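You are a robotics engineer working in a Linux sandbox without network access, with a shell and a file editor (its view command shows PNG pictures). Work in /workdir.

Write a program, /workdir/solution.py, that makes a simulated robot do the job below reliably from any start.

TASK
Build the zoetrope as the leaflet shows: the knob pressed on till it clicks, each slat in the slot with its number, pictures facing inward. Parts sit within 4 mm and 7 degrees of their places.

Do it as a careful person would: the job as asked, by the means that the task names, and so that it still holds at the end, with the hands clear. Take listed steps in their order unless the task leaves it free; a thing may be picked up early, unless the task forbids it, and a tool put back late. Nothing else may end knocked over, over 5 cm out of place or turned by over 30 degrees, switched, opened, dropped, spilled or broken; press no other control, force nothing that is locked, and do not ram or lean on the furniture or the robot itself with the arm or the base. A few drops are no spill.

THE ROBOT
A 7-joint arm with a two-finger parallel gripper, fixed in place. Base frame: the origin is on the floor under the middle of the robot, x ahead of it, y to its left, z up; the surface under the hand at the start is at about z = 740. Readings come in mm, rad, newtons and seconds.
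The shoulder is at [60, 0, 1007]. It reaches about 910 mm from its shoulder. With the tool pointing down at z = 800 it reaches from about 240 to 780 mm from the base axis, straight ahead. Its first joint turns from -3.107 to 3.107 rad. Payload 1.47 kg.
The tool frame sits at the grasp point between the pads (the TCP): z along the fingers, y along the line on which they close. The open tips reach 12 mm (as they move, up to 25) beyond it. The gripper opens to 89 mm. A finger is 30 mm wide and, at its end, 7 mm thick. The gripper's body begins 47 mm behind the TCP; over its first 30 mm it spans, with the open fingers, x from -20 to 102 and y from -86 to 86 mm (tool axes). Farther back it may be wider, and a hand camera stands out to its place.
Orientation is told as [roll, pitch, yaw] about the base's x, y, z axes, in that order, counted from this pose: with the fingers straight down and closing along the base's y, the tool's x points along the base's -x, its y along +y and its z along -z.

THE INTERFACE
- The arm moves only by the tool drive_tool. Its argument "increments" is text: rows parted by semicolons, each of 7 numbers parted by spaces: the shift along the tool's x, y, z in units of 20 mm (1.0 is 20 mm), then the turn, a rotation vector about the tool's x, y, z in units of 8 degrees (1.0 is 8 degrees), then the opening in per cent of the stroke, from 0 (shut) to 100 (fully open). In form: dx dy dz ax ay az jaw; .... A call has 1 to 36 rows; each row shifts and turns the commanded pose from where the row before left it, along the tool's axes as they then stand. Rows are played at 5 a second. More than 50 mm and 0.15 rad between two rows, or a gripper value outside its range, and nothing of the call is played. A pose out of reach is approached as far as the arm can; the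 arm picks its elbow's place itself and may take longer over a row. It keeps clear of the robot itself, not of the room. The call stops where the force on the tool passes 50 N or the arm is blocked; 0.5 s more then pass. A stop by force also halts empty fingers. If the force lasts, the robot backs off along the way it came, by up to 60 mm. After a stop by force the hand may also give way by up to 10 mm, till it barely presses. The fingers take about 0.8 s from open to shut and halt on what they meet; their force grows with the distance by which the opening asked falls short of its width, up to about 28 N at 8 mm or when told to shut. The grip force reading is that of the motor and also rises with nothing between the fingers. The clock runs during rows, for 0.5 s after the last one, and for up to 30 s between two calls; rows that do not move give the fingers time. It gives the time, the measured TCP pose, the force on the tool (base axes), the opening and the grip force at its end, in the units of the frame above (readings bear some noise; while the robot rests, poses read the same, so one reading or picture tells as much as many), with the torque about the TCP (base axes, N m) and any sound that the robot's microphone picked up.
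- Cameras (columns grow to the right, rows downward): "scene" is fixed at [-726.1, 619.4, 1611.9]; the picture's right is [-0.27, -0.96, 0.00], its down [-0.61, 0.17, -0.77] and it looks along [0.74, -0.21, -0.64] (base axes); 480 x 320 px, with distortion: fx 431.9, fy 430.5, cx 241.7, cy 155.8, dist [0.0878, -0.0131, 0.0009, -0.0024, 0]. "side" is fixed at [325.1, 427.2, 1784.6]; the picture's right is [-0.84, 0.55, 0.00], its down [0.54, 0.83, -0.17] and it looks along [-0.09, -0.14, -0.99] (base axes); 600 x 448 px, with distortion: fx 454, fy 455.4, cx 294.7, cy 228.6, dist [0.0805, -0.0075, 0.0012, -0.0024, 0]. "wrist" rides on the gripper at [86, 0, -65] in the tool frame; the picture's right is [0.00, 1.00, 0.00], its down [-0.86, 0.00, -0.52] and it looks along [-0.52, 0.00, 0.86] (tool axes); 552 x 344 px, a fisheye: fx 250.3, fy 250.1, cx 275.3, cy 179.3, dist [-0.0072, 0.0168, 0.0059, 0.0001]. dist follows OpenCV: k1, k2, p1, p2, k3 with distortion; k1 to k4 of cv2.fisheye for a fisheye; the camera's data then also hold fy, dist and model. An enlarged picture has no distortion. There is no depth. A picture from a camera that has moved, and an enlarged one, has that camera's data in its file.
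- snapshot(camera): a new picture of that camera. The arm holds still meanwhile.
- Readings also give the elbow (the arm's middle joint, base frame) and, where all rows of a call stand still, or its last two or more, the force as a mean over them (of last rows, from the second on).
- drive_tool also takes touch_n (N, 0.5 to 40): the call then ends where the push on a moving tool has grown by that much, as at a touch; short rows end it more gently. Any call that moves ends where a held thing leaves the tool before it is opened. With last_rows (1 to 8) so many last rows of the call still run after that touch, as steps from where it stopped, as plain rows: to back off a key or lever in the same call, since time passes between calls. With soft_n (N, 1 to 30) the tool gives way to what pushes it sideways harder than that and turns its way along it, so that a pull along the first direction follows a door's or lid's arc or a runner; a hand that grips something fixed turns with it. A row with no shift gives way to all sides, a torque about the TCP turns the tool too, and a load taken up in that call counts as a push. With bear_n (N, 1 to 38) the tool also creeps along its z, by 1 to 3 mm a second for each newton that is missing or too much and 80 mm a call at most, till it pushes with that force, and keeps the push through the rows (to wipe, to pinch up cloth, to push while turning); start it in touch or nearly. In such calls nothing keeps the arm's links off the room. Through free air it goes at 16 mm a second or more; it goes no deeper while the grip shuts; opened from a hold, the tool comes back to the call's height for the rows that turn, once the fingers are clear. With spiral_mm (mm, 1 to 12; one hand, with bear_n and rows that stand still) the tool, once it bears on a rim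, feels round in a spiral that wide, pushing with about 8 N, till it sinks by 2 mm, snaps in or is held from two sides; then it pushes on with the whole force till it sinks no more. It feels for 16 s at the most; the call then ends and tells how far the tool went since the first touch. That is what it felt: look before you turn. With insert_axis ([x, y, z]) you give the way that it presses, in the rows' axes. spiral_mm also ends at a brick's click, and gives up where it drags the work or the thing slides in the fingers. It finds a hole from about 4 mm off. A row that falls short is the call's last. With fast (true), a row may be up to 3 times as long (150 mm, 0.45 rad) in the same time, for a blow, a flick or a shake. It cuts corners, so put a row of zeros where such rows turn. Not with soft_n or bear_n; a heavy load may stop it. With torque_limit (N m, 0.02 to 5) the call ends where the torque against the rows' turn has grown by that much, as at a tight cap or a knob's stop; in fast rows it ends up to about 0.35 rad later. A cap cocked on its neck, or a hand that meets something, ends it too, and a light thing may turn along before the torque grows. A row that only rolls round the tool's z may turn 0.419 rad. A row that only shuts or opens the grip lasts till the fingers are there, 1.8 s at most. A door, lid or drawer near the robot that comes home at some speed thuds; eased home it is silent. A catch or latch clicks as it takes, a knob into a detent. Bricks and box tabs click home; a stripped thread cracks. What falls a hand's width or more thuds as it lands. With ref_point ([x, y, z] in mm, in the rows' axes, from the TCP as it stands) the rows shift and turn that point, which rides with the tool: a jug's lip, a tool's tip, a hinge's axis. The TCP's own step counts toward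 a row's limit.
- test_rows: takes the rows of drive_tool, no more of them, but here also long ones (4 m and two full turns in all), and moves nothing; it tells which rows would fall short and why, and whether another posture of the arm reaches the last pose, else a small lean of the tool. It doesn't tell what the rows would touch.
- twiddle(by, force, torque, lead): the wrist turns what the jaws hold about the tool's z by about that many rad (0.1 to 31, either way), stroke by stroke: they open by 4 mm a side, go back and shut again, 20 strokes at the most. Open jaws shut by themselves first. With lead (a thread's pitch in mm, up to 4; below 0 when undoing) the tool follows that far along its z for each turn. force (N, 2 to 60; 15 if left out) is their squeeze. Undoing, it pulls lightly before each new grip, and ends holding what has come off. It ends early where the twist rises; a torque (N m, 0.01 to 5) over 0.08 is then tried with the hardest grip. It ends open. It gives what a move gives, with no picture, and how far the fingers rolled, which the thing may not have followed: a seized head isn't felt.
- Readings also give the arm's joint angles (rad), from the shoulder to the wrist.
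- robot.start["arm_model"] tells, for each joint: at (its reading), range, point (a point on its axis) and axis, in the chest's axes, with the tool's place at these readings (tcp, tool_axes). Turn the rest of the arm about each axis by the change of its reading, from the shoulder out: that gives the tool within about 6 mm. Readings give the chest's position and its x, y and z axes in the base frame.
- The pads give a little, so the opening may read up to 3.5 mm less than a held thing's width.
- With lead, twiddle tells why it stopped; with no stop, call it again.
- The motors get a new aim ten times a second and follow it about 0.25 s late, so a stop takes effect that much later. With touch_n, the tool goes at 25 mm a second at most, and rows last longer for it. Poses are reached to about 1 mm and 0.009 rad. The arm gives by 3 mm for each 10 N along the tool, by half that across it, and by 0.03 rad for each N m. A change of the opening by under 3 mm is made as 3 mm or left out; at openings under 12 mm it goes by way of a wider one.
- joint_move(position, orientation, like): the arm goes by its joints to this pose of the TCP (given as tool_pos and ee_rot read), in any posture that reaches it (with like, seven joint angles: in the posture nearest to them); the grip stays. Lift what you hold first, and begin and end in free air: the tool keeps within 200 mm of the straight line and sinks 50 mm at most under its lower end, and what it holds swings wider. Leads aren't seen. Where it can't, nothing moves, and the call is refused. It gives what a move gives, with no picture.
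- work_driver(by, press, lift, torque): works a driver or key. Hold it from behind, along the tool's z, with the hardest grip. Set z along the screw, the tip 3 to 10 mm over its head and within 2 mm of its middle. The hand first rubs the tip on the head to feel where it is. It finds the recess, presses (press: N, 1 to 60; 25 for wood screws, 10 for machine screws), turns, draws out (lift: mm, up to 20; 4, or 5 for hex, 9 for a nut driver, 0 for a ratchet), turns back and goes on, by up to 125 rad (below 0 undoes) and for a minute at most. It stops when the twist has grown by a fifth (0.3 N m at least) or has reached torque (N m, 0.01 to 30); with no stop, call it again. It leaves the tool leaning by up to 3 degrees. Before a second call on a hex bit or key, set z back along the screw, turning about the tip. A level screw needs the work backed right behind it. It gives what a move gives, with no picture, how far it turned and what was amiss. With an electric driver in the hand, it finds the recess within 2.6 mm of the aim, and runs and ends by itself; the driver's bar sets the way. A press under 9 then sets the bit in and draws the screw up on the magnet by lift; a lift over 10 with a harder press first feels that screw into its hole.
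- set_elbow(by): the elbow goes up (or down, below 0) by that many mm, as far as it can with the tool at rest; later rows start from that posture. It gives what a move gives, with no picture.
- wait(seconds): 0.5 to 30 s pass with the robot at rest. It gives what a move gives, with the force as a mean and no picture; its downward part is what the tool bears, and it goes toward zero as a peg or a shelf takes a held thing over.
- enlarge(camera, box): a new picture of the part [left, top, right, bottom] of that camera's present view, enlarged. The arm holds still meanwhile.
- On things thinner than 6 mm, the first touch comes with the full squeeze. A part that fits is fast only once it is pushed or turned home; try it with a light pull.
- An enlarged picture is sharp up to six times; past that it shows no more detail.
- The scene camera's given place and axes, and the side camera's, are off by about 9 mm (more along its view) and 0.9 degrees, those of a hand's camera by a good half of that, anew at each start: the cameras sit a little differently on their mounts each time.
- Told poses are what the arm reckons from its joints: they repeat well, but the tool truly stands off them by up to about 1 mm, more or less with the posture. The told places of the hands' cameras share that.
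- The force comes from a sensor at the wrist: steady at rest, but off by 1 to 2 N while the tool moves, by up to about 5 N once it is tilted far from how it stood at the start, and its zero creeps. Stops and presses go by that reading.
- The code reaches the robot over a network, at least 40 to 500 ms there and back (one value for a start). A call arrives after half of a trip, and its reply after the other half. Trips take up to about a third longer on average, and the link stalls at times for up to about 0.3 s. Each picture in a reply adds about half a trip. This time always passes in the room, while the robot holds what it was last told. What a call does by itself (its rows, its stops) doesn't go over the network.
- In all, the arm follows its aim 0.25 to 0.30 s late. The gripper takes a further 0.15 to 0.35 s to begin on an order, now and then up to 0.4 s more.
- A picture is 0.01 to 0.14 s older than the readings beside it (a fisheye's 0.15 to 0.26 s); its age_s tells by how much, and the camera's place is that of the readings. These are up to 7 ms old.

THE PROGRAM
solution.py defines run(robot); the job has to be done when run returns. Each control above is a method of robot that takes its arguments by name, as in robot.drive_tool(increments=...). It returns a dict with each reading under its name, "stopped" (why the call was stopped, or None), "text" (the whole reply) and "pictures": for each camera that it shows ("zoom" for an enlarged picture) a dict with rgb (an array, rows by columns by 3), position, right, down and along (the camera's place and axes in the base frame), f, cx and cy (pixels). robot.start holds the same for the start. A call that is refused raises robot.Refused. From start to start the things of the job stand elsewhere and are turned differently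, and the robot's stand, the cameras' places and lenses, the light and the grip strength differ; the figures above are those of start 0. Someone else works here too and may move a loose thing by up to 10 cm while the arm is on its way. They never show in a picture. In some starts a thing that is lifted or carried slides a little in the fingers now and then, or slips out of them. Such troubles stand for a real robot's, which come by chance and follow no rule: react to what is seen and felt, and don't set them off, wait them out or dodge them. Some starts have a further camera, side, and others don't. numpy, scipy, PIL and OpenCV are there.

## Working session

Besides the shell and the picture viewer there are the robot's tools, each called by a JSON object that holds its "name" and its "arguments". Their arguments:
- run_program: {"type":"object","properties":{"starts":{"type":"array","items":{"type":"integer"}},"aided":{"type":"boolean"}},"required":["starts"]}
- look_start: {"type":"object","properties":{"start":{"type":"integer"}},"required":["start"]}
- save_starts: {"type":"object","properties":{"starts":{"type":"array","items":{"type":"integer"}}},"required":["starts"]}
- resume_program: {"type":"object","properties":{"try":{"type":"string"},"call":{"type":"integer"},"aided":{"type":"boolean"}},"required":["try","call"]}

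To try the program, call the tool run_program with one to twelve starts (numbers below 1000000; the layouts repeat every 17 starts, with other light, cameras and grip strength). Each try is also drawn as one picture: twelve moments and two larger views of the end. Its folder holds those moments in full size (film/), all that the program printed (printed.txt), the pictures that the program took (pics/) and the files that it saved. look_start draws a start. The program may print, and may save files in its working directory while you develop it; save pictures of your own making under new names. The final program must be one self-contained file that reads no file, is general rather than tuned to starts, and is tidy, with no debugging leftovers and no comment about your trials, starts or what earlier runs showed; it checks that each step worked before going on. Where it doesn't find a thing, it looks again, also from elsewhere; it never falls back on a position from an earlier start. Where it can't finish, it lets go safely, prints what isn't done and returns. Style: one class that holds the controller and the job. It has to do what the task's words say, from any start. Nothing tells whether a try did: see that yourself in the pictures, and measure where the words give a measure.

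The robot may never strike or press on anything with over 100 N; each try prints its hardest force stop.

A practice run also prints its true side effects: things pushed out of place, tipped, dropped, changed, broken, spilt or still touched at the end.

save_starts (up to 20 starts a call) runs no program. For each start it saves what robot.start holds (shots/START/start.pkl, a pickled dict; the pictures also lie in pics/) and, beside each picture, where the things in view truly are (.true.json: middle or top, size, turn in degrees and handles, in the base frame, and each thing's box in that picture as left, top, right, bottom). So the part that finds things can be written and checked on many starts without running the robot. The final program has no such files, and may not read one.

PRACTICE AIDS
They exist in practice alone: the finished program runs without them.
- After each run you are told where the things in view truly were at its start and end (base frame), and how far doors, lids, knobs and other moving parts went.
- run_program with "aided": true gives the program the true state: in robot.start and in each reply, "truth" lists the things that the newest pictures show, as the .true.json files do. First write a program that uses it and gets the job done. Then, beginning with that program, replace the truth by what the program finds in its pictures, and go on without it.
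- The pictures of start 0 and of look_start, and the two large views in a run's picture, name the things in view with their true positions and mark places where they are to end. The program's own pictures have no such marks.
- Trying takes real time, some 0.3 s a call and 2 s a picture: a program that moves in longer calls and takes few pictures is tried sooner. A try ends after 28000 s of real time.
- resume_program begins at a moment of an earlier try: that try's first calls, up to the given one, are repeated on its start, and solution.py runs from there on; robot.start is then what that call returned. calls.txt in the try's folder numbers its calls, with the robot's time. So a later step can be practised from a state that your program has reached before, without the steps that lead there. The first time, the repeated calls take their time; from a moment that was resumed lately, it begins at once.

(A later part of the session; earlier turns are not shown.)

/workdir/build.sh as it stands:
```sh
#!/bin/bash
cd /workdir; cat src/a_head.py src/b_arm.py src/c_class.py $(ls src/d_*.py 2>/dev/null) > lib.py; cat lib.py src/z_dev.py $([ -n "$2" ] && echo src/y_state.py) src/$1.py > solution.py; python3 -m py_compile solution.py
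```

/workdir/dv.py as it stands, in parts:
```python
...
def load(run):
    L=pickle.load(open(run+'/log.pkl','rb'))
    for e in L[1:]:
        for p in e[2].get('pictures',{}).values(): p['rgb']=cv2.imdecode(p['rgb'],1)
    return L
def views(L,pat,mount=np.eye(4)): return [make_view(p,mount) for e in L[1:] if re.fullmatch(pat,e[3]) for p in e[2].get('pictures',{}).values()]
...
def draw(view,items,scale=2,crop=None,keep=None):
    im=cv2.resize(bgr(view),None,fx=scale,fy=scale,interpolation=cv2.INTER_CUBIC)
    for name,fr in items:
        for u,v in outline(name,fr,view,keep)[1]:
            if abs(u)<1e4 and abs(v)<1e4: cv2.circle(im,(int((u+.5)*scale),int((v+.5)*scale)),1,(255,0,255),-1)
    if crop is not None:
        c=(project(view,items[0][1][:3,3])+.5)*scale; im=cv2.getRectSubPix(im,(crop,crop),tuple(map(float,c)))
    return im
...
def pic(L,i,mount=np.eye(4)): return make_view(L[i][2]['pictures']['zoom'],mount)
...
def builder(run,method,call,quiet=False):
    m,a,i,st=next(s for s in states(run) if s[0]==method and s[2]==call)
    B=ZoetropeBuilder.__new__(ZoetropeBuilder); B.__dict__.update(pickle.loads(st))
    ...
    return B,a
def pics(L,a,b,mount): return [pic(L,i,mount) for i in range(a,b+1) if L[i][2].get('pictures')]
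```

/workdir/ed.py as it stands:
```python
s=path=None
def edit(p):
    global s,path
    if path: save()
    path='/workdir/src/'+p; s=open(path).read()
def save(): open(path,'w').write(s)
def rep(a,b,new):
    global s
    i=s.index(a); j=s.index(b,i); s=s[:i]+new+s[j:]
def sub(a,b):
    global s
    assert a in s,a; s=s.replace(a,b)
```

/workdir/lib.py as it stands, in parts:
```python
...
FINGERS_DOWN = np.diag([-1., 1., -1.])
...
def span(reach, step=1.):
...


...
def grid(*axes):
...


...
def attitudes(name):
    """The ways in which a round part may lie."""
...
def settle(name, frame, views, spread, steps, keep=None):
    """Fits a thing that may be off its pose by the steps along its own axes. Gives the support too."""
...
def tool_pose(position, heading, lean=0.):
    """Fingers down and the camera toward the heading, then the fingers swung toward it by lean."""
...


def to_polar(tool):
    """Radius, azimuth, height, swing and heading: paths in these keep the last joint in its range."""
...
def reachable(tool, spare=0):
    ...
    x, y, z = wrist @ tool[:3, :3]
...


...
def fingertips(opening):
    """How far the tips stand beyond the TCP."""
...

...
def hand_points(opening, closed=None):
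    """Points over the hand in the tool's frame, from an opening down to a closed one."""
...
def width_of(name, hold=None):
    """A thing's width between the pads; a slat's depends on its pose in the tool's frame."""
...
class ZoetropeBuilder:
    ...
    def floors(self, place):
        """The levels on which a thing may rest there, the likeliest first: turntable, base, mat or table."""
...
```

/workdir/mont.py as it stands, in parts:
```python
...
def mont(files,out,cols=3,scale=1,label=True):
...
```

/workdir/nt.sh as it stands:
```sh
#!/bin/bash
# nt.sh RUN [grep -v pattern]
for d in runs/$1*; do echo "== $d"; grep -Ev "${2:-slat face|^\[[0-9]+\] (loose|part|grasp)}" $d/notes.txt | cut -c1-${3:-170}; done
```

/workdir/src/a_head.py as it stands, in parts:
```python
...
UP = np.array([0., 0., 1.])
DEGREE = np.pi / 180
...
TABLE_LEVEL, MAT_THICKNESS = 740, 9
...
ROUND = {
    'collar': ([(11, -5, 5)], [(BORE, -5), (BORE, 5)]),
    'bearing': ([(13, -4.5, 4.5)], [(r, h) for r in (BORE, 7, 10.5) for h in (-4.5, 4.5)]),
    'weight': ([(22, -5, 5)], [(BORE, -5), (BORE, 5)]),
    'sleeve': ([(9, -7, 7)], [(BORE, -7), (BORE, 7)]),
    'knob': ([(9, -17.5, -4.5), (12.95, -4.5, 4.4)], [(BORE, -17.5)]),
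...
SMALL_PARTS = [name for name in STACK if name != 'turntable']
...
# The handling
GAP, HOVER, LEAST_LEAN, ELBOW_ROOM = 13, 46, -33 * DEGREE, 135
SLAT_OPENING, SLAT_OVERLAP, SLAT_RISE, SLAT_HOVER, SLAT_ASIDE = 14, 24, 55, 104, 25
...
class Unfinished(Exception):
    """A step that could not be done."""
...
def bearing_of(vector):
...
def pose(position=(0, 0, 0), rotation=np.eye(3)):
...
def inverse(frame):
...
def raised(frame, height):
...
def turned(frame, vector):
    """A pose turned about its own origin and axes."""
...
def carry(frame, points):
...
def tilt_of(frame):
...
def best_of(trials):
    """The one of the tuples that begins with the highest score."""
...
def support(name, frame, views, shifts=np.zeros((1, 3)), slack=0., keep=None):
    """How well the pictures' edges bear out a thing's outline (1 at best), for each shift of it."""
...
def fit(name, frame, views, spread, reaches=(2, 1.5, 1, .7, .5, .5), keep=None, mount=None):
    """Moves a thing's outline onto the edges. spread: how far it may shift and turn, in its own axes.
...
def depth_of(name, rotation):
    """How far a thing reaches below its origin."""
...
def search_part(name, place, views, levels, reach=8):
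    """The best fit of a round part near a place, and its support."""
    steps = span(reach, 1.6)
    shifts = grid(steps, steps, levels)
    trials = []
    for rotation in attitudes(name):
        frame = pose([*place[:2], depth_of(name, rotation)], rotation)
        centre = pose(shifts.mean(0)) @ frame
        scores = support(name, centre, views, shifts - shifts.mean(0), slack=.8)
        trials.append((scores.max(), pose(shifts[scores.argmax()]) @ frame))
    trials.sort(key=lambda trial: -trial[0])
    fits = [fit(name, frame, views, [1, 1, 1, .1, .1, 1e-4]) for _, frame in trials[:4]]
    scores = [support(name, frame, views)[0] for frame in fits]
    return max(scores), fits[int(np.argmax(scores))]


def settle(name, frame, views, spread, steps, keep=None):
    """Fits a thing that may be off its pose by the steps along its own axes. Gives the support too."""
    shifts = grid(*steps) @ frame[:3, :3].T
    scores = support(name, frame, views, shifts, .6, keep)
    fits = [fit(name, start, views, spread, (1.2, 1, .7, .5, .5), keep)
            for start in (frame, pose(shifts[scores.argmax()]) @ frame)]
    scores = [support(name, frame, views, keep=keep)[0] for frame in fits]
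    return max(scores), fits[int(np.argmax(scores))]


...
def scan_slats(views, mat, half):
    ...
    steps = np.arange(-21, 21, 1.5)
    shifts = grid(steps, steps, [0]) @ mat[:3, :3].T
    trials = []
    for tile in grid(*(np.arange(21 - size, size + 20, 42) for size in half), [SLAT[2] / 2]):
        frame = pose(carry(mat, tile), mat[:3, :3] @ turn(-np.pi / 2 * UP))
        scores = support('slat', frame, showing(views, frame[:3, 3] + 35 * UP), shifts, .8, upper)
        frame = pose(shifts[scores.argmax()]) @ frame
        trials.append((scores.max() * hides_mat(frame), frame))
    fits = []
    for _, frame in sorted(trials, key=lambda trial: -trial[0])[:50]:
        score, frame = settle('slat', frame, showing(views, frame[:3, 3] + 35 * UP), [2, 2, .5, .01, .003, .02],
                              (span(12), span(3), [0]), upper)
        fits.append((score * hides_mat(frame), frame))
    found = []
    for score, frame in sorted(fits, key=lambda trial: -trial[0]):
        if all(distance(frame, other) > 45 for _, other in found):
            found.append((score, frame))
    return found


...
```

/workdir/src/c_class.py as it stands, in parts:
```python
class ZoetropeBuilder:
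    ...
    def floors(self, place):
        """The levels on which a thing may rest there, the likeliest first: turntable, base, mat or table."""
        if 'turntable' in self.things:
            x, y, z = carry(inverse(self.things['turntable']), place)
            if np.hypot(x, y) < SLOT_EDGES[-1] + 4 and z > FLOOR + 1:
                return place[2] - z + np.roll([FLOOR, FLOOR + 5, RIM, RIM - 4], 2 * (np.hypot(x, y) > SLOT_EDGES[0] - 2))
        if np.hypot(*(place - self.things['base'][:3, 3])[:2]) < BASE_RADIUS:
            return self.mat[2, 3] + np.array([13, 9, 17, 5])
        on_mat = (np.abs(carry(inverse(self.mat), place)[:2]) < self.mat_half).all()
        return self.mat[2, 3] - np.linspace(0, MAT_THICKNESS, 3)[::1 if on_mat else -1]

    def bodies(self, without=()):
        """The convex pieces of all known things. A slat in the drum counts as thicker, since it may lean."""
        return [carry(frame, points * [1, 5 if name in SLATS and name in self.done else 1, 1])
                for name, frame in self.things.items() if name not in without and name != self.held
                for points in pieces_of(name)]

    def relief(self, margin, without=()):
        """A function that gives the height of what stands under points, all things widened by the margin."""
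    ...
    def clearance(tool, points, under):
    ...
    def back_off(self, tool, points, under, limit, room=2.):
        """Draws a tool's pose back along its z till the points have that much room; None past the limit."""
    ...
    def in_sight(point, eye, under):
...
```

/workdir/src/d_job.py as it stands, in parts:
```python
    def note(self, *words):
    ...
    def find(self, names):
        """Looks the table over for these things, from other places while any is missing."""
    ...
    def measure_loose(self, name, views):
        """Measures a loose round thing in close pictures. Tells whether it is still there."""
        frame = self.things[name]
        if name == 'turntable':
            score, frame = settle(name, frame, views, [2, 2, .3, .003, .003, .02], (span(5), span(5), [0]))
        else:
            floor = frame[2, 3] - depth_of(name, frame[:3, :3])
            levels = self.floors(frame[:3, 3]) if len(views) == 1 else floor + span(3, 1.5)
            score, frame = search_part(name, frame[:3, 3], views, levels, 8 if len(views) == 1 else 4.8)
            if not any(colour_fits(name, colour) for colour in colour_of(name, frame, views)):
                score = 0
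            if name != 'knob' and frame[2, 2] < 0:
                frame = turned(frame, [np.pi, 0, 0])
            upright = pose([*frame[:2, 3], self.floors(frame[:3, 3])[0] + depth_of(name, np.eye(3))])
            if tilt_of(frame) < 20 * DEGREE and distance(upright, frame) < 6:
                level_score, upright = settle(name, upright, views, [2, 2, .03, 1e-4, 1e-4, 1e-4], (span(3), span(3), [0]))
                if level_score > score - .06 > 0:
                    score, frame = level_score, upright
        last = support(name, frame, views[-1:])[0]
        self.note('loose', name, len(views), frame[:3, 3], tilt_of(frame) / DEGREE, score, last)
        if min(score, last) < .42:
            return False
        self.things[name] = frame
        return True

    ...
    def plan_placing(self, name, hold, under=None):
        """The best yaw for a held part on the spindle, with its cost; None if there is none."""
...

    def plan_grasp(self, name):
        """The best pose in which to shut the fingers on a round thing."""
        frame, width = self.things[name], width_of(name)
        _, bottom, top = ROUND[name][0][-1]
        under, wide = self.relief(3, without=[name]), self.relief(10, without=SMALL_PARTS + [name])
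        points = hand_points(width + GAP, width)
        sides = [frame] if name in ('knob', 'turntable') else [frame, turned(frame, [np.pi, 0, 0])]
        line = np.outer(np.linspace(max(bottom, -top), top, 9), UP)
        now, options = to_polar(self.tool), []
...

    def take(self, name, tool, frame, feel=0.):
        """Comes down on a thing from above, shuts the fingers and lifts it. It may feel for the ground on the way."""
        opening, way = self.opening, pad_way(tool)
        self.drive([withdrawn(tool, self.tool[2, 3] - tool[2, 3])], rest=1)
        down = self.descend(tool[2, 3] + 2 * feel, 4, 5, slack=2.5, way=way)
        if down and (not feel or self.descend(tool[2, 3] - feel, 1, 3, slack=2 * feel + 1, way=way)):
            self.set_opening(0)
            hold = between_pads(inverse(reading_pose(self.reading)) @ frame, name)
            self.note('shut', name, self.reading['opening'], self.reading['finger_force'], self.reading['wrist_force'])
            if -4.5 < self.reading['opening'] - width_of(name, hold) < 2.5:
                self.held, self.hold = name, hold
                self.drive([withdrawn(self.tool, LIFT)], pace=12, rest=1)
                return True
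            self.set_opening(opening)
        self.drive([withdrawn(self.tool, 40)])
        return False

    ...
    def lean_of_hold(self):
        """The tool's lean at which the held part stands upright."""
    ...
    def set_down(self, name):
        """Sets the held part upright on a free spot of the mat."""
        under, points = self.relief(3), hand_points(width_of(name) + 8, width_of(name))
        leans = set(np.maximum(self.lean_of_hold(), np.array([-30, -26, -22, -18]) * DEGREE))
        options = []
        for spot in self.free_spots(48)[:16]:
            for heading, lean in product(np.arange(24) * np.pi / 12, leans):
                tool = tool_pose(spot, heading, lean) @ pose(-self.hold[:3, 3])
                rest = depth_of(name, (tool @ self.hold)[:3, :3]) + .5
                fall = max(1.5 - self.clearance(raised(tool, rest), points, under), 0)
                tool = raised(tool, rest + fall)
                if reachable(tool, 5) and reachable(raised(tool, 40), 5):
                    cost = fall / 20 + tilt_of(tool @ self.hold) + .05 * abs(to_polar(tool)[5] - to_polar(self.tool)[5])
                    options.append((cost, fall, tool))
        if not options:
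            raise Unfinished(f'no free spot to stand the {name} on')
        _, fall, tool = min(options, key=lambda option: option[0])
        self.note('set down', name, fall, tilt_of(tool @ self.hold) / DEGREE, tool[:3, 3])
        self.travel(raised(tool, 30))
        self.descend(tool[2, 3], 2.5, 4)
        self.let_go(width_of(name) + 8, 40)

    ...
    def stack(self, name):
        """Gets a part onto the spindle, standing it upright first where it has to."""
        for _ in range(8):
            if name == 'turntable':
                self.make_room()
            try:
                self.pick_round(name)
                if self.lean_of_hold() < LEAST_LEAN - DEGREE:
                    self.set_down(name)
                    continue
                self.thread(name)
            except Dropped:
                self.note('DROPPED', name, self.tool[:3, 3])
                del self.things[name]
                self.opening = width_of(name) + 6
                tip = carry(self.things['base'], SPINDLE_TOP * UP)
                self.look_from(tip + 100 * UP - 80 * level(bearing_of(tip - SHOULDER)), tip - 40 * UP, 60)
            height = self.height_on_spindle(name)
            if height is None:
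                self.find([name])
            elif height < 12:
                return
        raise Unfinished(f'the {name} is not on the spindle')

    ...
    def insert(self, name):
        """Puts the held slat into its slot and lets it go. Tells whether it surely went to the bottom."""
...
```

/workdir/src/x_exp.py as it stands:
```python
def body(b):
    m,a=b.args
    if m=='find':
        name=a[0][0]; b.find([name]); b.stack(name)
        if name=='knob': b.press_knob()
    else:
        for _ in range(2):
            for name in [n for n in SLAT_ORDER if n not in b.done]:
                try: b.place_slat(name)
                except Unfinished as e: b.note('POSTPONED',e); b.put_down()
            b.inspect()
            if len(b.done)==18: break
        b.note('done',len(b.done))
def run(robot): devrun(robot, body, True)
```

View /workdir/v/m.png

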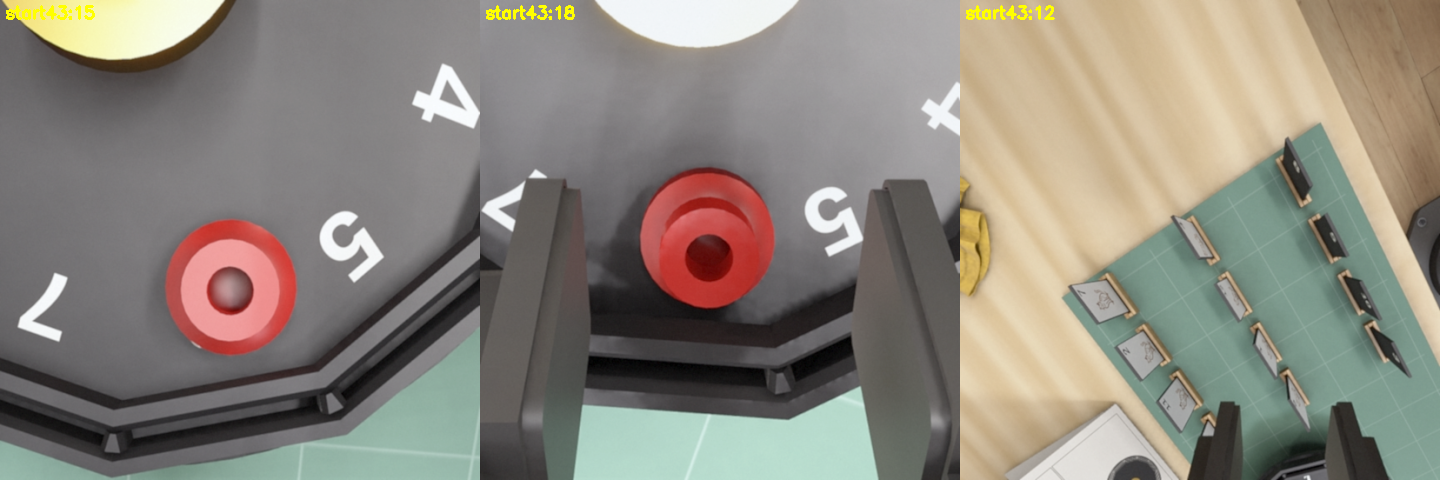

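```bash
cd /workdir; python3 - <<'E'
from ed import *
edit('a_head.py')
sub('''    fits = [fit(name, frame, views, [1, 1, 1, .1, .1, 1e-4]) for _, frame in trials[:4]]
    scores = [support(name, frame, views)[0] for frame in fits]
    return max(scores), fits[int(np.argmax(scores))]
''','''    fits = []
    for _, frame in trials[:5]:
        frame = fit(name, frame, views, [1, 1, 1, .1, .1, 1e-4])
        sunk = min(levels) - frame[2, 3] + depth_of(name, frame[:3, :3])
        fits.append((support(name, frame, views)[0] - .04 * max(sunk - 3, 0), frame))
    return best_of(fits)
''')
sub('''    scores = [support(name, frame, views, keep=keep)[0] for frame in fits]
    return max(scores), fits[int(np.argmax(scores))]
''','''    return best_of((support(name, frame, views, keep=keep)[0], frame) for frame in fits)
''')
edit('c_class.py')
rep("        on_mat = (np.abs(carry(inverse(self.mat), place)","    def bodies(",'''        inside = (self.mat_half - np.abs(carry(inverse(self.mat), place)[:2])).min()
        levels = self.mat[2, 3] - np.linspace(0, MAT_THICKNESS, 3)[::1 if inside > 0 else -1]
        return levels[:1] if abs(inside) > 35 else levels

''')
edit('d_job.py')
rep("    def plan_grasp(self, name):","    def take(self",'''    def grasps(self, name, nudge):
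        """The poses in which the fingers can shut on a round thing, that far off its middle, the best first."""
        frame, width = self.things[name], width_of(name)
        _, bottom, top = ROUND[name][0][-1]
        under, wide = self.relief(3, without=[name]), self.relief(10, without=SMALL_PARTS + [name])
        points = hand_points(width + GAP, width)
        sides = [frame] if name in ('knob', 'turntable') else [frame, turned(frame, [np.pi, 0, 0])]
        line = np.outer(np.linspace(max(bottom, -top), top, 9), UP)
        aside = 11 if name == 'knob' and frame[2, 2] < -.7 else 8
        headings = np.arange(0, 360, 30 if name == 'turntable' else 10) * DEGREE
        leans = np.r_[-176 if name == 'knob' else -72:0:8, 0:33:4] * DEGREE
        now, options = to_polar(self.tool), []
        for side, heading, lean in product(sides, headings, leans):
            rise = bearing_of(side[2, :2]) if tilt_of(side) > DEGREE and name != 'turntable' else 0
            aimed = side @ tool_pose((0, 0, 0), rise + heading, lean)
            if aimed[2, 2] > -np.cos(52 * DEGREE):
                continue
            deepest = aimed @ pose([np.clip(22 * aimed[2, 0] + nudge, -aside, aside), 0, top + 5 - fingertips(width)])
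            tool = self.back_off(deepest, points, under, top + 6.5)
            if tool is not None and reachable(tool, 3) and reachable(raised(tool, 40), 3):
                touch = carry(inverse(tool) @ side, line)
                covered = np.mean((abs(touch[:, 0]) < 14) & (touch[:, 2] < fingertips(width) - .5))
                crowded = self.clearance(raised(tool, 12), hand_points(width + GAP + 8), under) < 4
                hidden = not self.in_sight(frame[:3, 3], carry(raised(tool, 40), self.told_camera[:3, 3]), wide)
                cost = (4 * (1 - covered) + abs(lean) + 4 * max(LEAST_LEAN - lean, 0) + 3 * (lean < LEAST_LEAN)
                        + .5 * (np.pi - tilt_of(tool)) + abs(tool[2, 1]) + crowded + .4 * hidden
                        + .25 * abs(to_polar(tool)[5] - now[5]) + .05 * abs(to_polar(tool)[5]))
                options.append((cost, tool, side, lean))
        return sorted(options, key=lambda option: option[0])

    def plan_grasp(self, name):
        """The best grasp that also gets a thing onto the spindle, or else upright: the tool's pose and the thing's."""
        for nudges in ([0], [-8, 8]):
            options = []
            for cost, tool, side, lean in [grasp for nudge in nudges for grasp in self.grasps(name, nudge)[:40]]:
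                placing = self.plan_placing(name, inverse(tool) @ side) if lean >= LEAST_LEAN else (0, None)
                if placing:
                    options.append((cost + placing[0], tool, side))
            if options:
                cost, tool, side = min(options, key=lambda option: option[0])
                self.note('grasp', name, cost, nudges, to_polar(tool)[[0, 2]], to_polar(tool)[3:] / DEGREE)
                return tool, side
        raise Unfinished(f'no way to take the {name}')

''')
save()
E
./build.sh x_exp r; cat > /tmp/t10.py <<'E'
import sys; sys.path.insert(0,'/workdir')
from dv import *
B,_=builder('020_start43','pick_round',12); L=load('runs/020_start43'); V=pics(L,15,18,B.mount)
B.measure_loose('knob',V[:1]); B.plan_grasp('knob'); B.measure_loose('knob',V); B.plan_grasp('knob')
E
python3 /tmp/t10.py
```

```text
    loose knob 1 [433.1  439.88 811.94] 178.92 0.87 0.87
    grasp knob 17.04 [0] [576.07 839.86] [-28.2   -7.02 -75.64]
    loose knob 2 [433.   440.04 811.38] 179.50 0.89 0.91
    grasp knob 16.33 [-8, 8] [577.38 836.86] [-19.79  -5.32 -75.2 ]
```

{"name": "resume_program", "arguments": {"try": "runs/019_start43", "call": 182}}

```text
start 43: the program ran to its end; ended at 637 s after 102 calls; force stops 0; side effects: none; picture: runs/023_start43/film.png
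truly, at the start (base frame, mm): thrust collar middle [280.0, 447.0, 754.0], turned 9.0 degrees; ball bearing middle [255.0, 370.0, 753.0], turned -147.0 degrees; hub weight middle [121.0, 514.0, 754.0], turned -83.0 degrees; spacer sleeve middle [342.0, 387.0, 756.0], turned -11.0 degrees; slotted turntable middle [224.0, 637.0, 763.0], turned -139.0 degrees; picture slat one middle [600.0, 234.0, 789.0], turned -45.0 degrees; picture slat two middle [723.0, 266.0, 789.0], turned -45.0 degrees; picture slat three middle [477.0, 201.0, 789.0], turned -45.0 degrees; picture slat four middle [690.0, 143.0, 789.0], turned -45.0 degrees; picture slat five middle [567.0, 111.0, 789.0], turned -45.0 degrees; picture slat six middle [632.0, 357.0, 789.0], turned -45.0 degrees; picture slat seven middle [768.0, 221.0, 789.0], turned -45.0 degrees; picture slat eight middle [613.0, 65.0, 789.0], turned -45.0 degrees; picture slat nine middle [555.0, 279.0, 789.0], turned -45.0 degrees; picture slat ten middle [522.0, 156.0, 789.0], turned -45.0 degrees; picture slat eleven middle [678.0, 311.0, 789.0], turned -45.0 degrees
truly, at the end (base frame, mm): hub weight middle [489.0, 417.0, 836.0], turned -115.0 degrees; spacer sleeve middle [488.0, 417.0, 848.0], turned -12.0 degrees; slotted turntable middle [488.0, 417.0, 816.0], turned -150.0 degrees; picture slat one middle [600.0, 234.0, 789.0], turned -45.0 degrees; picture slat two middle [723.0, 267.0, 789.0], turned -45.0 degrees; picture slat three middle [477.0, 202.0, 789.0], turned -45.0 degrees; picture slat four middle [691.0, 144.0, 789.0], turned -45.0 degrees; picture slat five middle [568.0, 111.0, 789.0], turned -45.0 degrees; picture slat six middle [633.0, 357.0, 789.0], turned -45.0 degrees; picture slat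 seven middle [769.0, 221.0, 789.0], turned -45.0 degrees; picture slat eight middle [613.0, 66.0, 789.0], turned -45.0 degrees; picture slat nine middle [555.0, 279.0, 789.0], turned -45.0 degrees; picture slat ten middle [523.0, 156.0, 789.0], turned -45.0 degrees; picture slat eleven middle [678.0, 312.0, 789.0], turned -45.0 degrees; picture slat twelve middle [646.0, 189.0, 789.0], turned -45.0 degrees; spindle knob middle [524.0, 459.0, 818.0], turned -66.0 degrees
UNFINISHED no way to take the knob real 636 s
```

```bash
cd /workdir; ./nt.sh 023_start43 zzz
```

```text
== runs/023_start43
[13] part knob 0.88 [434.53 438.69 809.65] 178.67 98
[17] loose knob 1 [432.91 439.85 811.23] 178.84 0.85 0.85
[17] grasp knob 16.96 [-8, 8] [577.95 835.79] [-12.86  -2.72 -77.15]
[20] loose knob 2 [432.75 439.82 811.08] 179.34 0.87 0.90
[20] grasp knob 16.70 [-8, 8] [577.23 836.98] [-19.86  -5.38 -73.91]
[23] shut knob 25.60 28.50 [-0.3, -0.5, 1.0]
[24] set down knob 2.16 130.06 [330.27 374.82 778.94]
[32] loose knob 1 [322.79 404.67 765.67] 0.00 0.64 0.64
[32] grasp knob 0.34 [0] [482.51 781.12] [  -0.    0. -127.]
[35] loose knob 2 [321.64 405.67 753.15] 179.30 0.85 0.87
[35] grasp knob 15.67 [0] [473.76 778.97] [-10.04 -42.12 -13.41]
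[39] posture [ 0.99 -0.2   0.02  2.05  0.    1.29 -0.  ]
[42] loose knob 3 [321.64 405.65 753.17] 179.42 0.70 0.39
[54] part knob 0.92 [321.34 406.08 752.53] 178.06 112
[58] loose knob 1 [321.63 405.73 765.67] 0.00 0.74 0.74
[58] grasp knob 0.01 [0] [482.77 781.12] [0.   0.   2.82]
[61] loose knob 2 [321.53 406.12 763.03] 3.92 0.67 0.55
[61] grasp knob 0.08 [0] [483.5  778.55] [ 1.11 -3.76  6.5 ]
[64] shut knob 26.00 27.70 [-0.2, -0.7, 0.6]
[68] spindle 0.85 [0.18 0.03 0.  ]
[68] hold knob 0.43 0.50 [ 3.69  0.82 -3.86] [-0.   -1.37  0.  ]
[70] touch 7.81
[71] spiral -0.19 chest axes: [[1.0, 0.0, 0.0002], [0.0, 1.0, 0.0001], [-0.0002, -0.0001, 1.0]]
[78] spindle 0.78 [-0.13  0.11 -0.  ]
[78] hold knob 0.50 0.55 [0.05 0.16 5.06] [  0.   -19.18   0.  ]
[81] down knob 0.00 0.50 [-4.1, -4.3, 10.5]
[84] seated knob 0.21 [ 0.86  1.14 -2.55] 0.01
[97] part knob 0.59 [524.73 457.04 823.17] 11.43 108
[101] loose knob 1 [527.24 461.86 830.86] 75.02 0.45 0.45
UNFINISHED no way to take the knob
```

```bash
cd /workdir; python3 pp.py 023_start43:32,35,42,58,61,101; cat > /tmp/t11.py <<'E'
import sys; sys.path.insert(0,'/workdir')
from dv import *
B,_=builder('023_start43','pick_round',13); L=load('runs/023_start43')
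for cs in ((32,),(58,),(58,61),(32,35,42),(42,)):
    V=[pic(L,c,B.mount) for c in cs]; o=[]
    for R,z in ((np.eye(3),17.5),(FINGERS_DOWN,4.4)):
        f=pose([321.6,405.7,B.mat[2,3]+z],R); s0=support('knob',f,V,slack=.8)[0]; f=fit('knob',f,V,[1,1,1,.1,.1,1e-4]); o.append((round(s0,2),round(support('knob',f,V)[0],2),f[2,3].round(1)))
    print(cs,o)
E
python3 /tmp/t11.py | sed 's/np.float64//g'
```

```text
(32,) [((0.54), (0.62), (762.7)), ((0.56), (0.86), (753.8))]
(58,) [((0.59), (0.86), (762.3)), ((0.48), (0.87), (753.9))]
(58, 61) [((0.33), (0.6), (760.9)), ((0.46), (0.6), (753.9))]
(32, 35, 42) [((0.38), (0.61), (760.6)), ((0.49), (0.7), (753.1))]
(42,) [((0.49), (0.65), (763.2)), ((0.41), (0.84), (753.5))]
```

View /workdir/v/m.png

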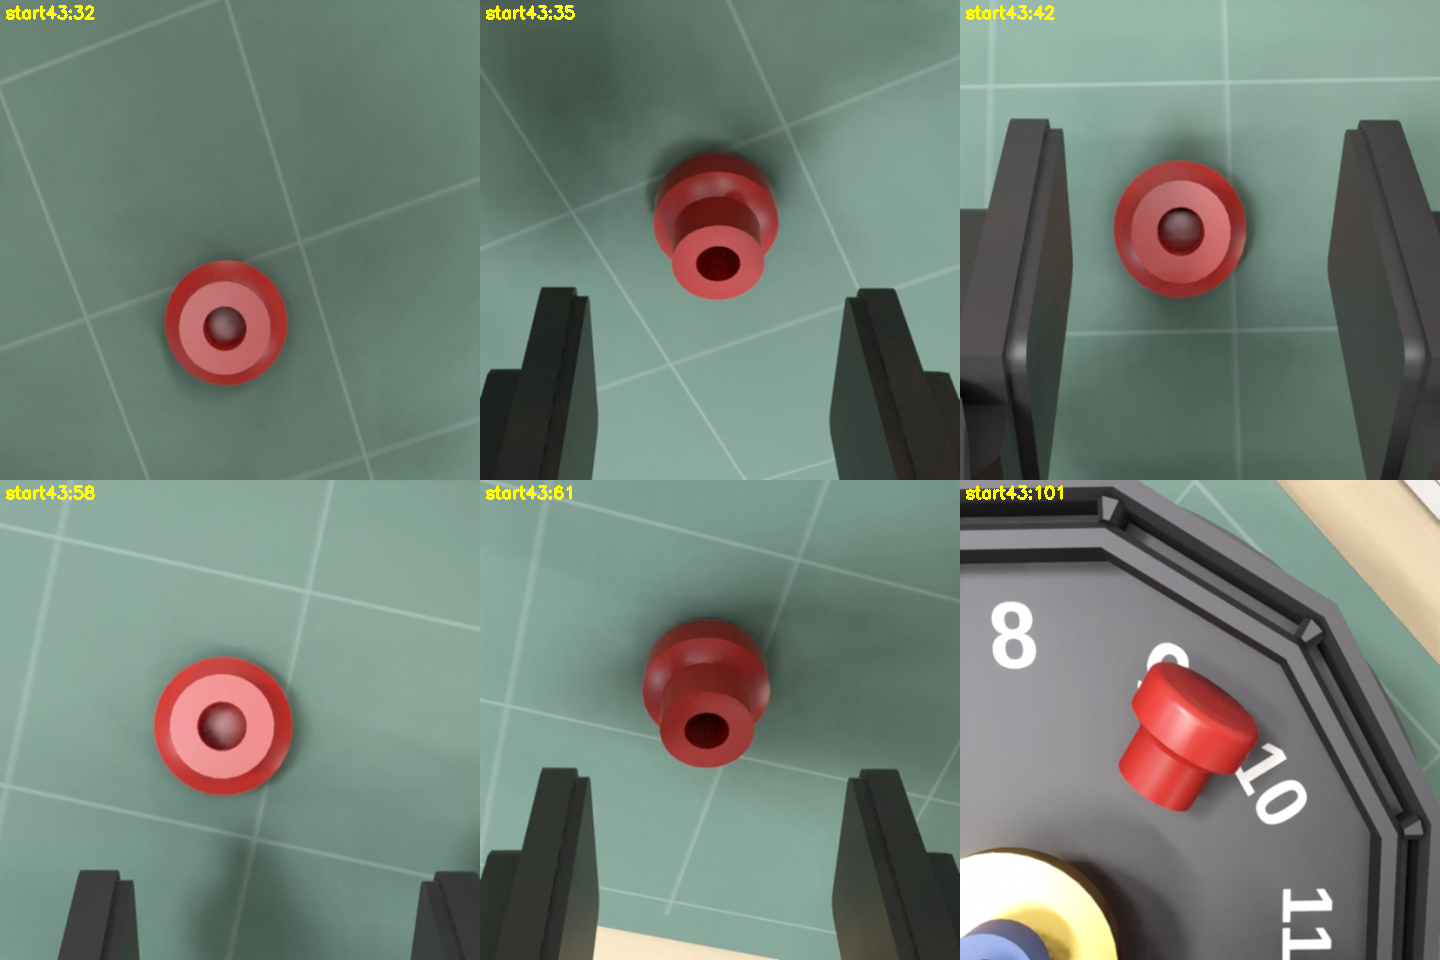

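```bash
cd /workdir; cat > /tmp/t12.py <<'E'
import sys; sys.path.insert(0,'/workdir')
from dv import *
B,_=builder('023_start43','pick_round',13); L=load('runs/023_start43'); ims=[]
for c in (32,35,42,58,61):
    V=[pic(L,c,B.mount)]
    s,f=settle('knob',pose([321.6,405.7,B.mat[2,3]+4.4],FINGERS_DOWN),V,[1,1,.01,1e-4,1e-4,1e-4],(span(3,.5),span(3,.5),[0])); print(c,round(s,2),f[:3,3]); ims.append(draw(V[0],[('knob',f)],2,400))
V=[pic(L,101,B.mount)]; T=[]
for R in attitudes('knob'):
    if abs(R[2,2])<.5:
        f=pose([524,459,805.2+depth_of('knob',R)],R); sh=grid(span(8,1.6),span(8,1.6),[0]); sc=support('knob',f,V,sh,slack=.8)
        g=fit('knob',pose(sh[sc.argmax()])@f,V,[1,1,1,.1,.1,1e-4]); T.append((support('knob',g,V)[0],sc.max(),g))
for s,s0,g in sorted(T,key=lambda t:-t[0])[:5]: print(round(s,2),round(s0,2),g[:3,3],tilt_of(g)/DEGREE)
print(max(t[1] for t in T)); ims.append(draw(V[0],[('knob',best_of(T)[2])],2,400))
mont(ims,'v/a.png',3)
E
python3 /tmp/t12.py
```

```text
32 0.84 [321.89 405.86 752.57]
35 0.92 [321.34 406.04 752.57]
42 0.82 [320.31 405.79 752.57]
58 0.82 [320.62 406.35 752.57]
61 0.9 [321.18 405.06 752.57]
0.93 0.39 [526.51 462.7  817.95] 71.58970924998118
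0.67 0.27 [525.76 461.6  817.86] 74.2953265185699
0.62 0.2 [525.77 461.59 817.79] 74.24027247902802
0.41 0.17 [526.55 462.59 818.16] 72.03217455331027
0.4 0.18 [526.2  462.21 818.13] 104.35978464207817
0.3857620875719608
```

View /workdir/v/a.png

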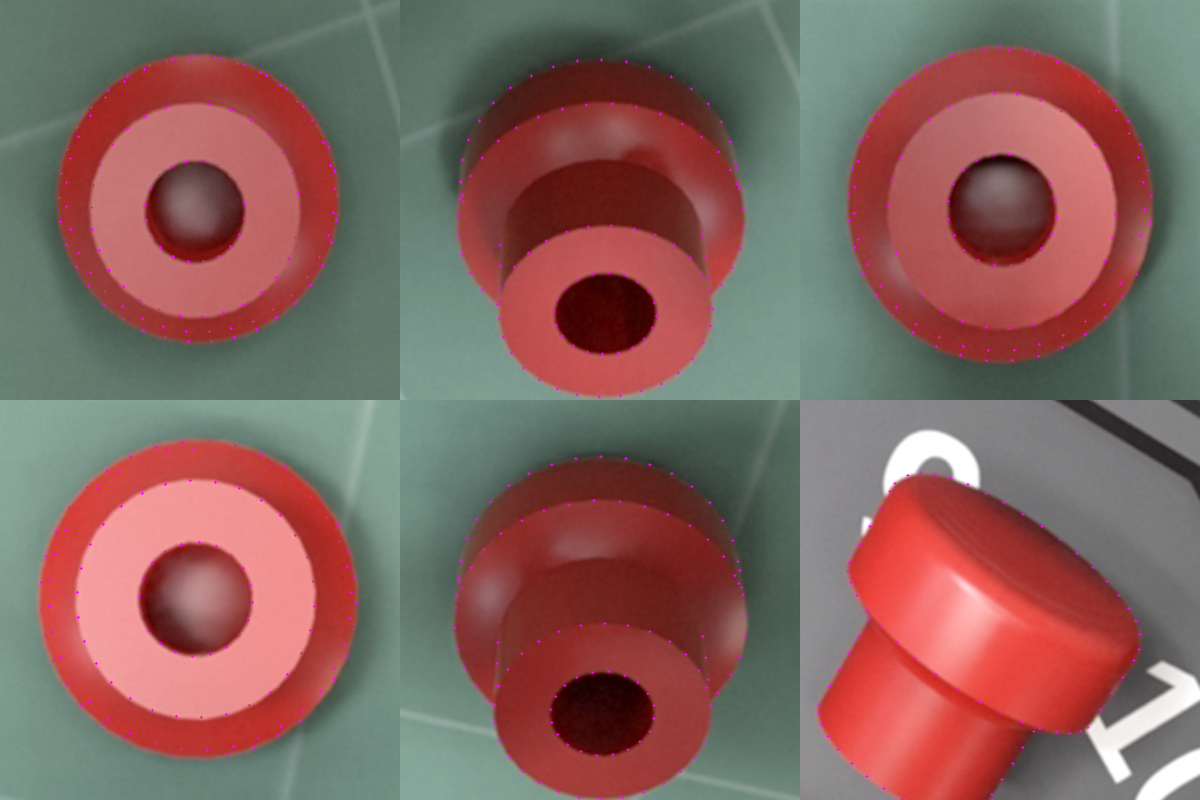

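```bash
cd /workdir; python3 - <<'E'
from ed import *
edit('a_head.py')
rep("    fits = []\n    for _, frame in trials[:5]:","def settle(",'''    best_by_tilt = {round(tilt_of(frame)): rank for rank, (_, frame) in reversed(list(enumerate(trials)))}
    fits = []
    for rank in {0, 1, 2, *best_by_tilt.values()}:
        frame = fit(name, trials[rank][1], views, [1, 1, 1, .1, .1, 1e-4])
        sunk = min(levels) - frame[2, 3] + depth_of(name, frame[:3, :3])
        upturned = frame[2, 2] < -.9  # Its outline holds an upright knob's, and more.
        fits.append((support(name, frame, views)[0] * (1 + .15 * upturned) - .04 * max(sunk - 3, 0), frame))
    return best_of(fits)


''')
edit('d_job.py')
rep("            floor = frame[2, 3] - depth_of(name, frame[:3, :3])","            if not any(colour_fits",'''            place = frame[:3, 3]
            if len(views) == 1:
                score, frame = best_of([search_part(name, place, views, [floor]) for floor in self.floors(place)])
            else:
                score, frame = search_part(name, place, views, place[2] - depth_of(name, frame[:3, :3]) + span(3, 1.5), 4.8)
''')
sub("        last = support(name, frame, views[-1:])[0]\n","        last = support(name, frame, views[-1:], grid(span(1.5, .5), span(1.5, .5), [0])).max()\n")
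save()
E
./build.sh x_exp r; cat > /tmp/t13.py <<'E'
import sys; sys.path.insert(0,'/workdir')
from dv import *
B,_=builder('023_start43','pick_round',13); L=load('runs/023_start43')
for p,cs in (([330,400,760],(32,35,42)),([321,406,752],(58,61)),([524.73,457.04,823.17],(101,))):
    B.things['knob']=pose(p)
    for k in range(len(cs)): t=time.time(); B.measure_loose('knob',[pic(L,c,B.mount) for c in cs[:k+1]]); print('%.1f'%(time.time()-t)); B.plan_grasp('knob')
E
python3 /tmp/t13.py
```

```text
    loose knob 1 [322.01 405.68 753.79] 179.35 0.98 0.86
0.3
    grasp knob 14.89 [0] [486.28 778.81] [ -41.48   16.53 -111.73]
    loose knob 2 [321.64 405.65 753.16] 179.28 0.98 0.88
0.6
    grasp knob 15.55 [0] [483.29 778.08] [-51.83   2.24 -91.57]
    loose knob 3 [321.63 405.64 753.17] 179.42 0.80 0.80
1.0
    grasp knob 15.57 [0] [481.57 778.01] [-51.75  -4.02 -84.84]
    loose knob 1 [320.75 406.3  753.85] 179.54 1.01 0.88
0.3
    grasp knob 14.83 [0] [483.21 778.91] [-44.35   2.74 -93.76]
    loose knob 2 [320.82 406.26 754.  ] 179.26 0.70 0.89
0.6
    grasp knob 14.84 [0] [482.9  778.86] [-44.71   1.18 -91.7 ]
    loose knob 1 [526.51 462.71 818.07] 71.61 0.93 0.93
0.8Traceback (most recent call last):
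  File "/tmp/t13.py", line 6, in <module>
    for k in range(len(cs)): t=time.time(); B.measure_loose('knob',[pic(L,c,B.mount) for c in cs[:k+1]]); print('%.1f'%(time.time()-t)); B.plan_grasp('knob')
                                                                                                                                         ~~~~~~~~~~~~^^^^^^^^
  File "/workdir/lib.py", line 1385, in plan_grasp
    raise Unfinished(f'no way to take the {name}')
lib.Unfinished: no way to take the knob
```

```bash
cd /workdir; python3 - <<'E'
from ed import *
edit('a_head.py')
sub("GAP, HOVER, LEAST_LEAN, ELBOW_ROOM = 13, 46, -33 * DEGREE, 135","GAP, HOVER, MOST_LEAN, ELBOW_ROOM = 13, 46, 34 * DEGREE, 135")
edit('d_job.py')
sub("np.r_[-176 if name == 'knob' else -72:0:8, 0:33:4] * DEGREE","np.r_[-176 if name == 'knob' else -72:0:8, 0:33:4, 40:97 if name == 'knob' else 40:8] * DEGREE")
sub("4 * max(LEAST_LEAN - lean, 0) + 3 * (lean < LEAST_LEAN)","4 * max(abs(lean) - MOST_LEAN, 0) + 3 * (abs(lean) > MOST_LEAN)")
sub("if lean >= LEAST_LEAN else","if abs(lean) < MOST_LEAN else")
sub("leans = set(np.maximum(self.lean_of_hold(), np.array([-30, -26, -22, -18]) * DEGREE))","leans = set(np.clip(self.lean_of_hold(), np.arange(-30, -17, 4) * DEGREE, np.arange(54, 35, -6) * DEGREE))")
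sub("if self.lean_of_hold() < LEAST_LEAN - DEGREE:","if abs(self.lean_of_hold()) > MOST_LEAN:")
save()
E
grep -n LEAST_LEAN src/*.py | grep -v y_state; ./build.sh x_exp r; python3 /tmp/t13.py | tail -3; python3 mkstate.py 023_start43 pick_round 97 019_start39 rescue 350 019_start23 find 160 019_start43 find 182; python3 - <<'E'
from ed import *
edit('x_exp.py')
sub("    if m=='find':\n        name=a[0][0]; b.find([name]); b.stack(name)","    if m in('find','pick_round'):\n        name=a[0][0] if m=='find' else a[0]\n        if m=='find': b.find([name])\n        b.stack(name)")
save()
E
./build.sh x_exp r; tail -3 runs/023_start43/calls.txt; head -3 runs/023_start43/calls.txt
```

```text
    loose knob 1 [526.51 462.71 818.07] 71.61 0.93 0.93
0.8
    grasp knob 12.93 [0] [655.88 844.16] [  3.08 -16.1   10.84]
023_start43 pick_round ('knob',) 97 enlarge 601.0 ['97 205.6 s enlarge'] 101 284 636.5 s enlarge
019_start39 rescue ('slat 6',) 350 enlarge 757.5 ['350 757.6 s enlarge'] 623 623 1350.8 s drive_tool
019_start23 find (['knob'],) 160 enlarge 359.6 ['160 360.4 s enlarge'] 236 236 651.7 s drive_tool
019_start43 find (['knob'],) 182 enlarge 383.6 ['182 383.8 s enlarge'] 193 193 417.7 s drive_tool
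282 635.6 s drive_tool
283 636.4 s drive_tool
284 636.5 s enlarge
1 3.6 s joint_move
2 5.8 s drive_tool
3 5.9 s enlarge
```

{"name": "resume_program", "arguments": {"try": "runs/023_start43", "call": 280}}

```text
start 43: the program ran to its end; ended at 728 s after 58 calls; force stops 0; side effects: none; picture: runs/024_start43/film.png
truly, at the start (base frame, mm): thrust collar middle [280.0, 447.0, 754.0], turned 9.0 degrees; ball bearing middle [255.0, 370.0, 753.0], turned -147.0 degrees; hub weight middle [121.0, 514.0, 754.0], turned -83.0 degrees; spacer sleeve middle [342.0, 387.0, 756.0], turned -11.0 degrees; slotted turntable middle [224.0, 637.0, 763.0], turned -139.0 degrees; picture slat one middle [600.0, 234.0, 789.0], turned -45.0 degrees; picture slat two middle [723.0, 266.0, 789.0], turned -45.0 degrees; picture slat three middle [477.0, 201.0, 789.0], turned -45.0 degrees; picture slat four middle [690.0, 143.0, 789.0], turned -45.0 degrees; picture slat five middle [567.0, 111.0, 789.0], turned -45.0 degrees; picture slat six middle [632.0, 357.0, 789.0], turned -45.0 degrees; picture slat seven middle [768.0, 221.0, 789.0], turned -45.0 degrees; picture slat eight middle [613.0, 65.0, 789.0], turned -45.0 degrees; picture slat nine middle [555.0, 279.0, 789.0], turned -45.0 degrees; picture slat ten middle [522.0, 156.0, 789.0], turned -45.0 degrees; picture slat eleven middle [678.0, 311.0, 789.0], turned -45.0 degrees
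truly, at the end (base frame, mm): hub weight middle [489.0, 417.0, 836.0], turned -115.0 degrees; spacer sleeve middle [489.0, 418.0, 848.0], turned -12.0 degrees; slotted turntable middle [488.0, 417.0, 816.0], turned -150.0 degrees; picture slat one middle [600.0, 234.0, 789.0], turned -45.0 degrees; picture slat two middle [723.0, 267.0, 789.0], turned -45.0 degrees; picture slat three middle [477.0, 202.0, 789.0], turned -45.0 degrees; picture slat four middle [691.0, 144.0, 789.0], turned -45.0 degrees; picture slat five middle [568.0, 111.0, 789.0], turned -45.0 degrees; picture slat six middle [633.0, 357.0, 789.0], turned -45.0 degrees; picture slat seven middle [769.0, 221.0, 789.0], turned -45.0 degrees; picture slat eight middle [613.0, 66.0, 789.0], turned -45.0 degrees; picture slat nine middle [555.0, 279.0, 789.0], turned -45.0 degrees; picture slat ten middle [523.0, 156.0, 789.0], turned -45.0 degrees; picture slat eleven middle [678.0, 312.0, 789.0], turned -45.0 degrees; picture slat twelve middle [646.0, 189.0, 789.0], turned -45.0 degrees; spindle knob middle [488.0, 417.0, 867.0], turned -116.0 degrees
FINISHED real 286 s
```

{"name": "resume_program", "arguments": {"try": "runs/019_start43", "call": 182}}

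```text
start 43: the program ran to its end; ended at 630 s after 102 calls; force stops 0; side effects: none; picture: runs/025_start43/film.png
truly, at the start (base frame, mm): thrust collar middle [280.0, 447.0, 754.0], turned 9.0 degrees; ball bearing middle [255.0, 370.0, 753.0], turned -147.0 degrees; hub weight middle [121.0, 514.0, 754.0], turned -83.0 degrees; spacer sleeve middle [342.0, 387.0, 756.0], turned -11.0 degrees; slotted turntable middle [224.0, 637.0, 763.0], turned -139.0 degrees; picture slat one middle [600.0, 234.0, 789.0], turned -45.0 degrees; picture slat two middle [723.0, 266.0, 789.0], turned -45.0 degrees; picture slat three middle [477.0, 201.0, 789.0], turned -45.0 degrees; picture slat four middle [690.0, 143.0, 789.0], turned -45.0 degrees; picture slat five middle [567.0, 111.0, 789.0], turned -45.0 degrees; picture slat six middle [632.0, 357.0, 789.0], turned -45.0 degrees; picture slat seven middle [768.0, 221.0, 789.0], turned -45.0 degrees; picture slat eight middle [613.0, 65.0, 789.0], turned -45.0 degrees; picture slat nine middle [555.0, 279.0, 789.0], turned -45.0 degrees; picture slat ten middle [522.0, 156.0, 789.0], turned -45.0 degrees; picture slat eleven middle [678.0, 311.0, 789.0], turned -45.0 degrees
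truly, at the end (base frame, mm): hub weight middle [489.0, 417.0, 836.0], turned -115.0 degrees; spacer sleeve middle [488.0, 418.0, 848.0], turned -12.0 degrees; slotted turntable middle [488.0, 417.0, 816.0], turned -150.0 degrees; picture slat one middle [600.0, 234.0, 789.0], turned -45.0 degrees; picture slat two middle [723.0, 267.0, 789.0], turned -45.0 degrees; picture slat three middle [477.0, 202.0, 789.0], turned -45.0 degrees; picture slat four middle [691.0, 144.0, 789.0], turned -45.0 degrees; picture slat five middle [568.0, 111.0, 789.0], turned -45.0 degrees; picture slat six middle [633.0, 357.0, 789.0], turned -45.0 degrees; picture slat seven middle [769.0, 221.0, 789.0], turned -45.0 degrees; picture slat eight middle [613.0, 66.0, 789.0], turned -45.0 degrees; picture slat nine middle [555.0, 279.0, 789.0], turned -45.0 degrees; picture slat ten middle [523.0, 156.0, 789.0], turned -45.0 degrees; picture slat eleven middle [678.0, 312.0, 789.0], turned -45.0 degrees; picture slat twelve middle [646.0, 189.0, 789.0], turned -45.0 degrees; spindle knob middle [488.0, 417.0, 867.0], turned -30.0 degrees
FINISHED real 463 s
```

{"name": "resume_program", "arguments": {"try": "runs/019_start39", "call": 350}}

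```text
start 39: the program ran to its end; ended at 2104 s after 734 calls; force stops 0; side effects: none; picture: runs/026_start39/film.png
truly, at the start (base frame, mm): thrust collar middle [216.0, 470.0, 754.0], turned 66.0 degrees; ball bearing middle [475.0, 629.0, 753.0], turned 10.0 degrees; hub weight middle [37.0, 648.0, 754.0], turned 64.0 degrees; spacer sleeve middle [321.0, 585.0, 756.0], turned 64.0 degrees; slotted turntable middle [243.0, 713.0, 763.0], turned 128.0 degrees; picture slat one middle [529.0, 375.0, 789.0], turned -45.0 degrees; picture slat two middle [652.0, 408.0, 789.0], turned -45.0 degrees; picture slat three middle [406.0, 342.0, 789.0], turned -45.0 degrees; picture slat four middle [620.0, 285.0, 789.0], turned -45.0 degrees; picture slat five middle [497.0, 252.0, 789.0], turned -45.0 degrees; picture slat six middle [562.0, 498.0, 789.0], turned -45.0 degrees; picture slat seven middle [697.0, 362.0, 789.0], turned -45.0 degrees; picture slat eight middle [542.0, 207.0, 789.0], turned -45.0 degrees; picture slat nine middle [484.0, 420.0, 789.0], turned -45.0 degrees; picture slat ten middle [451.0, 297.0, 789.0], turned -45.0 degrees; picture slat eleven middle [607.0, 453.0, 789.0], turned -45.0 degrees
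truly, at the end (base frame, mm): ball bearing middle [414.0, 555.0, 797.0], turned 12.0 degrees; hub weight middle [414.0, 555.0, 836.0], turned 159.0 degrees; spacer sleeve middle [414.0, 555.0, 848.0], turned -155.0 degrees; slotted turntable middle [414.0, 555.0, 816.0], turned 5.0 degrees; picture slat one middle [406.0, 637.0, 847.0], turned 5.0 degrees; picture slat two middle [451.0, 636.0, 847.0], turned -25.0 degrees; picture slat three middle [486.0, 606.0, 847.0], turned -55.0 degrees; picture slat four middle [462.0, 489.0, 847.0], turned -145.0 degrees; picture slat five middle [494.0, 519.0, 847.0], turned -115.0 degrees; picture slat six middle [559.0, 563.0, 750.0], turned 89.0 degrees; picture slat seven middle [422.0, 468.0, 847.0], turned -175.0 degrees; picture slat eight middle [377.0, 475.0, 847.0], turned 155.0 degrees; picture slat nine middle [348.0, 508.0, 847.0], turned 125.0 degrees; picture slat ten middle [326.0, 547.0, 847.0], turned 95.0 degrees; picture slat eleven middle [334.0, 592.0, 847.0], turned 65.0 degrees; picture slat twelve middle [363.0, 627.0, 847.0], turned 35.0 degrees
FINISHED real 3090 s
```

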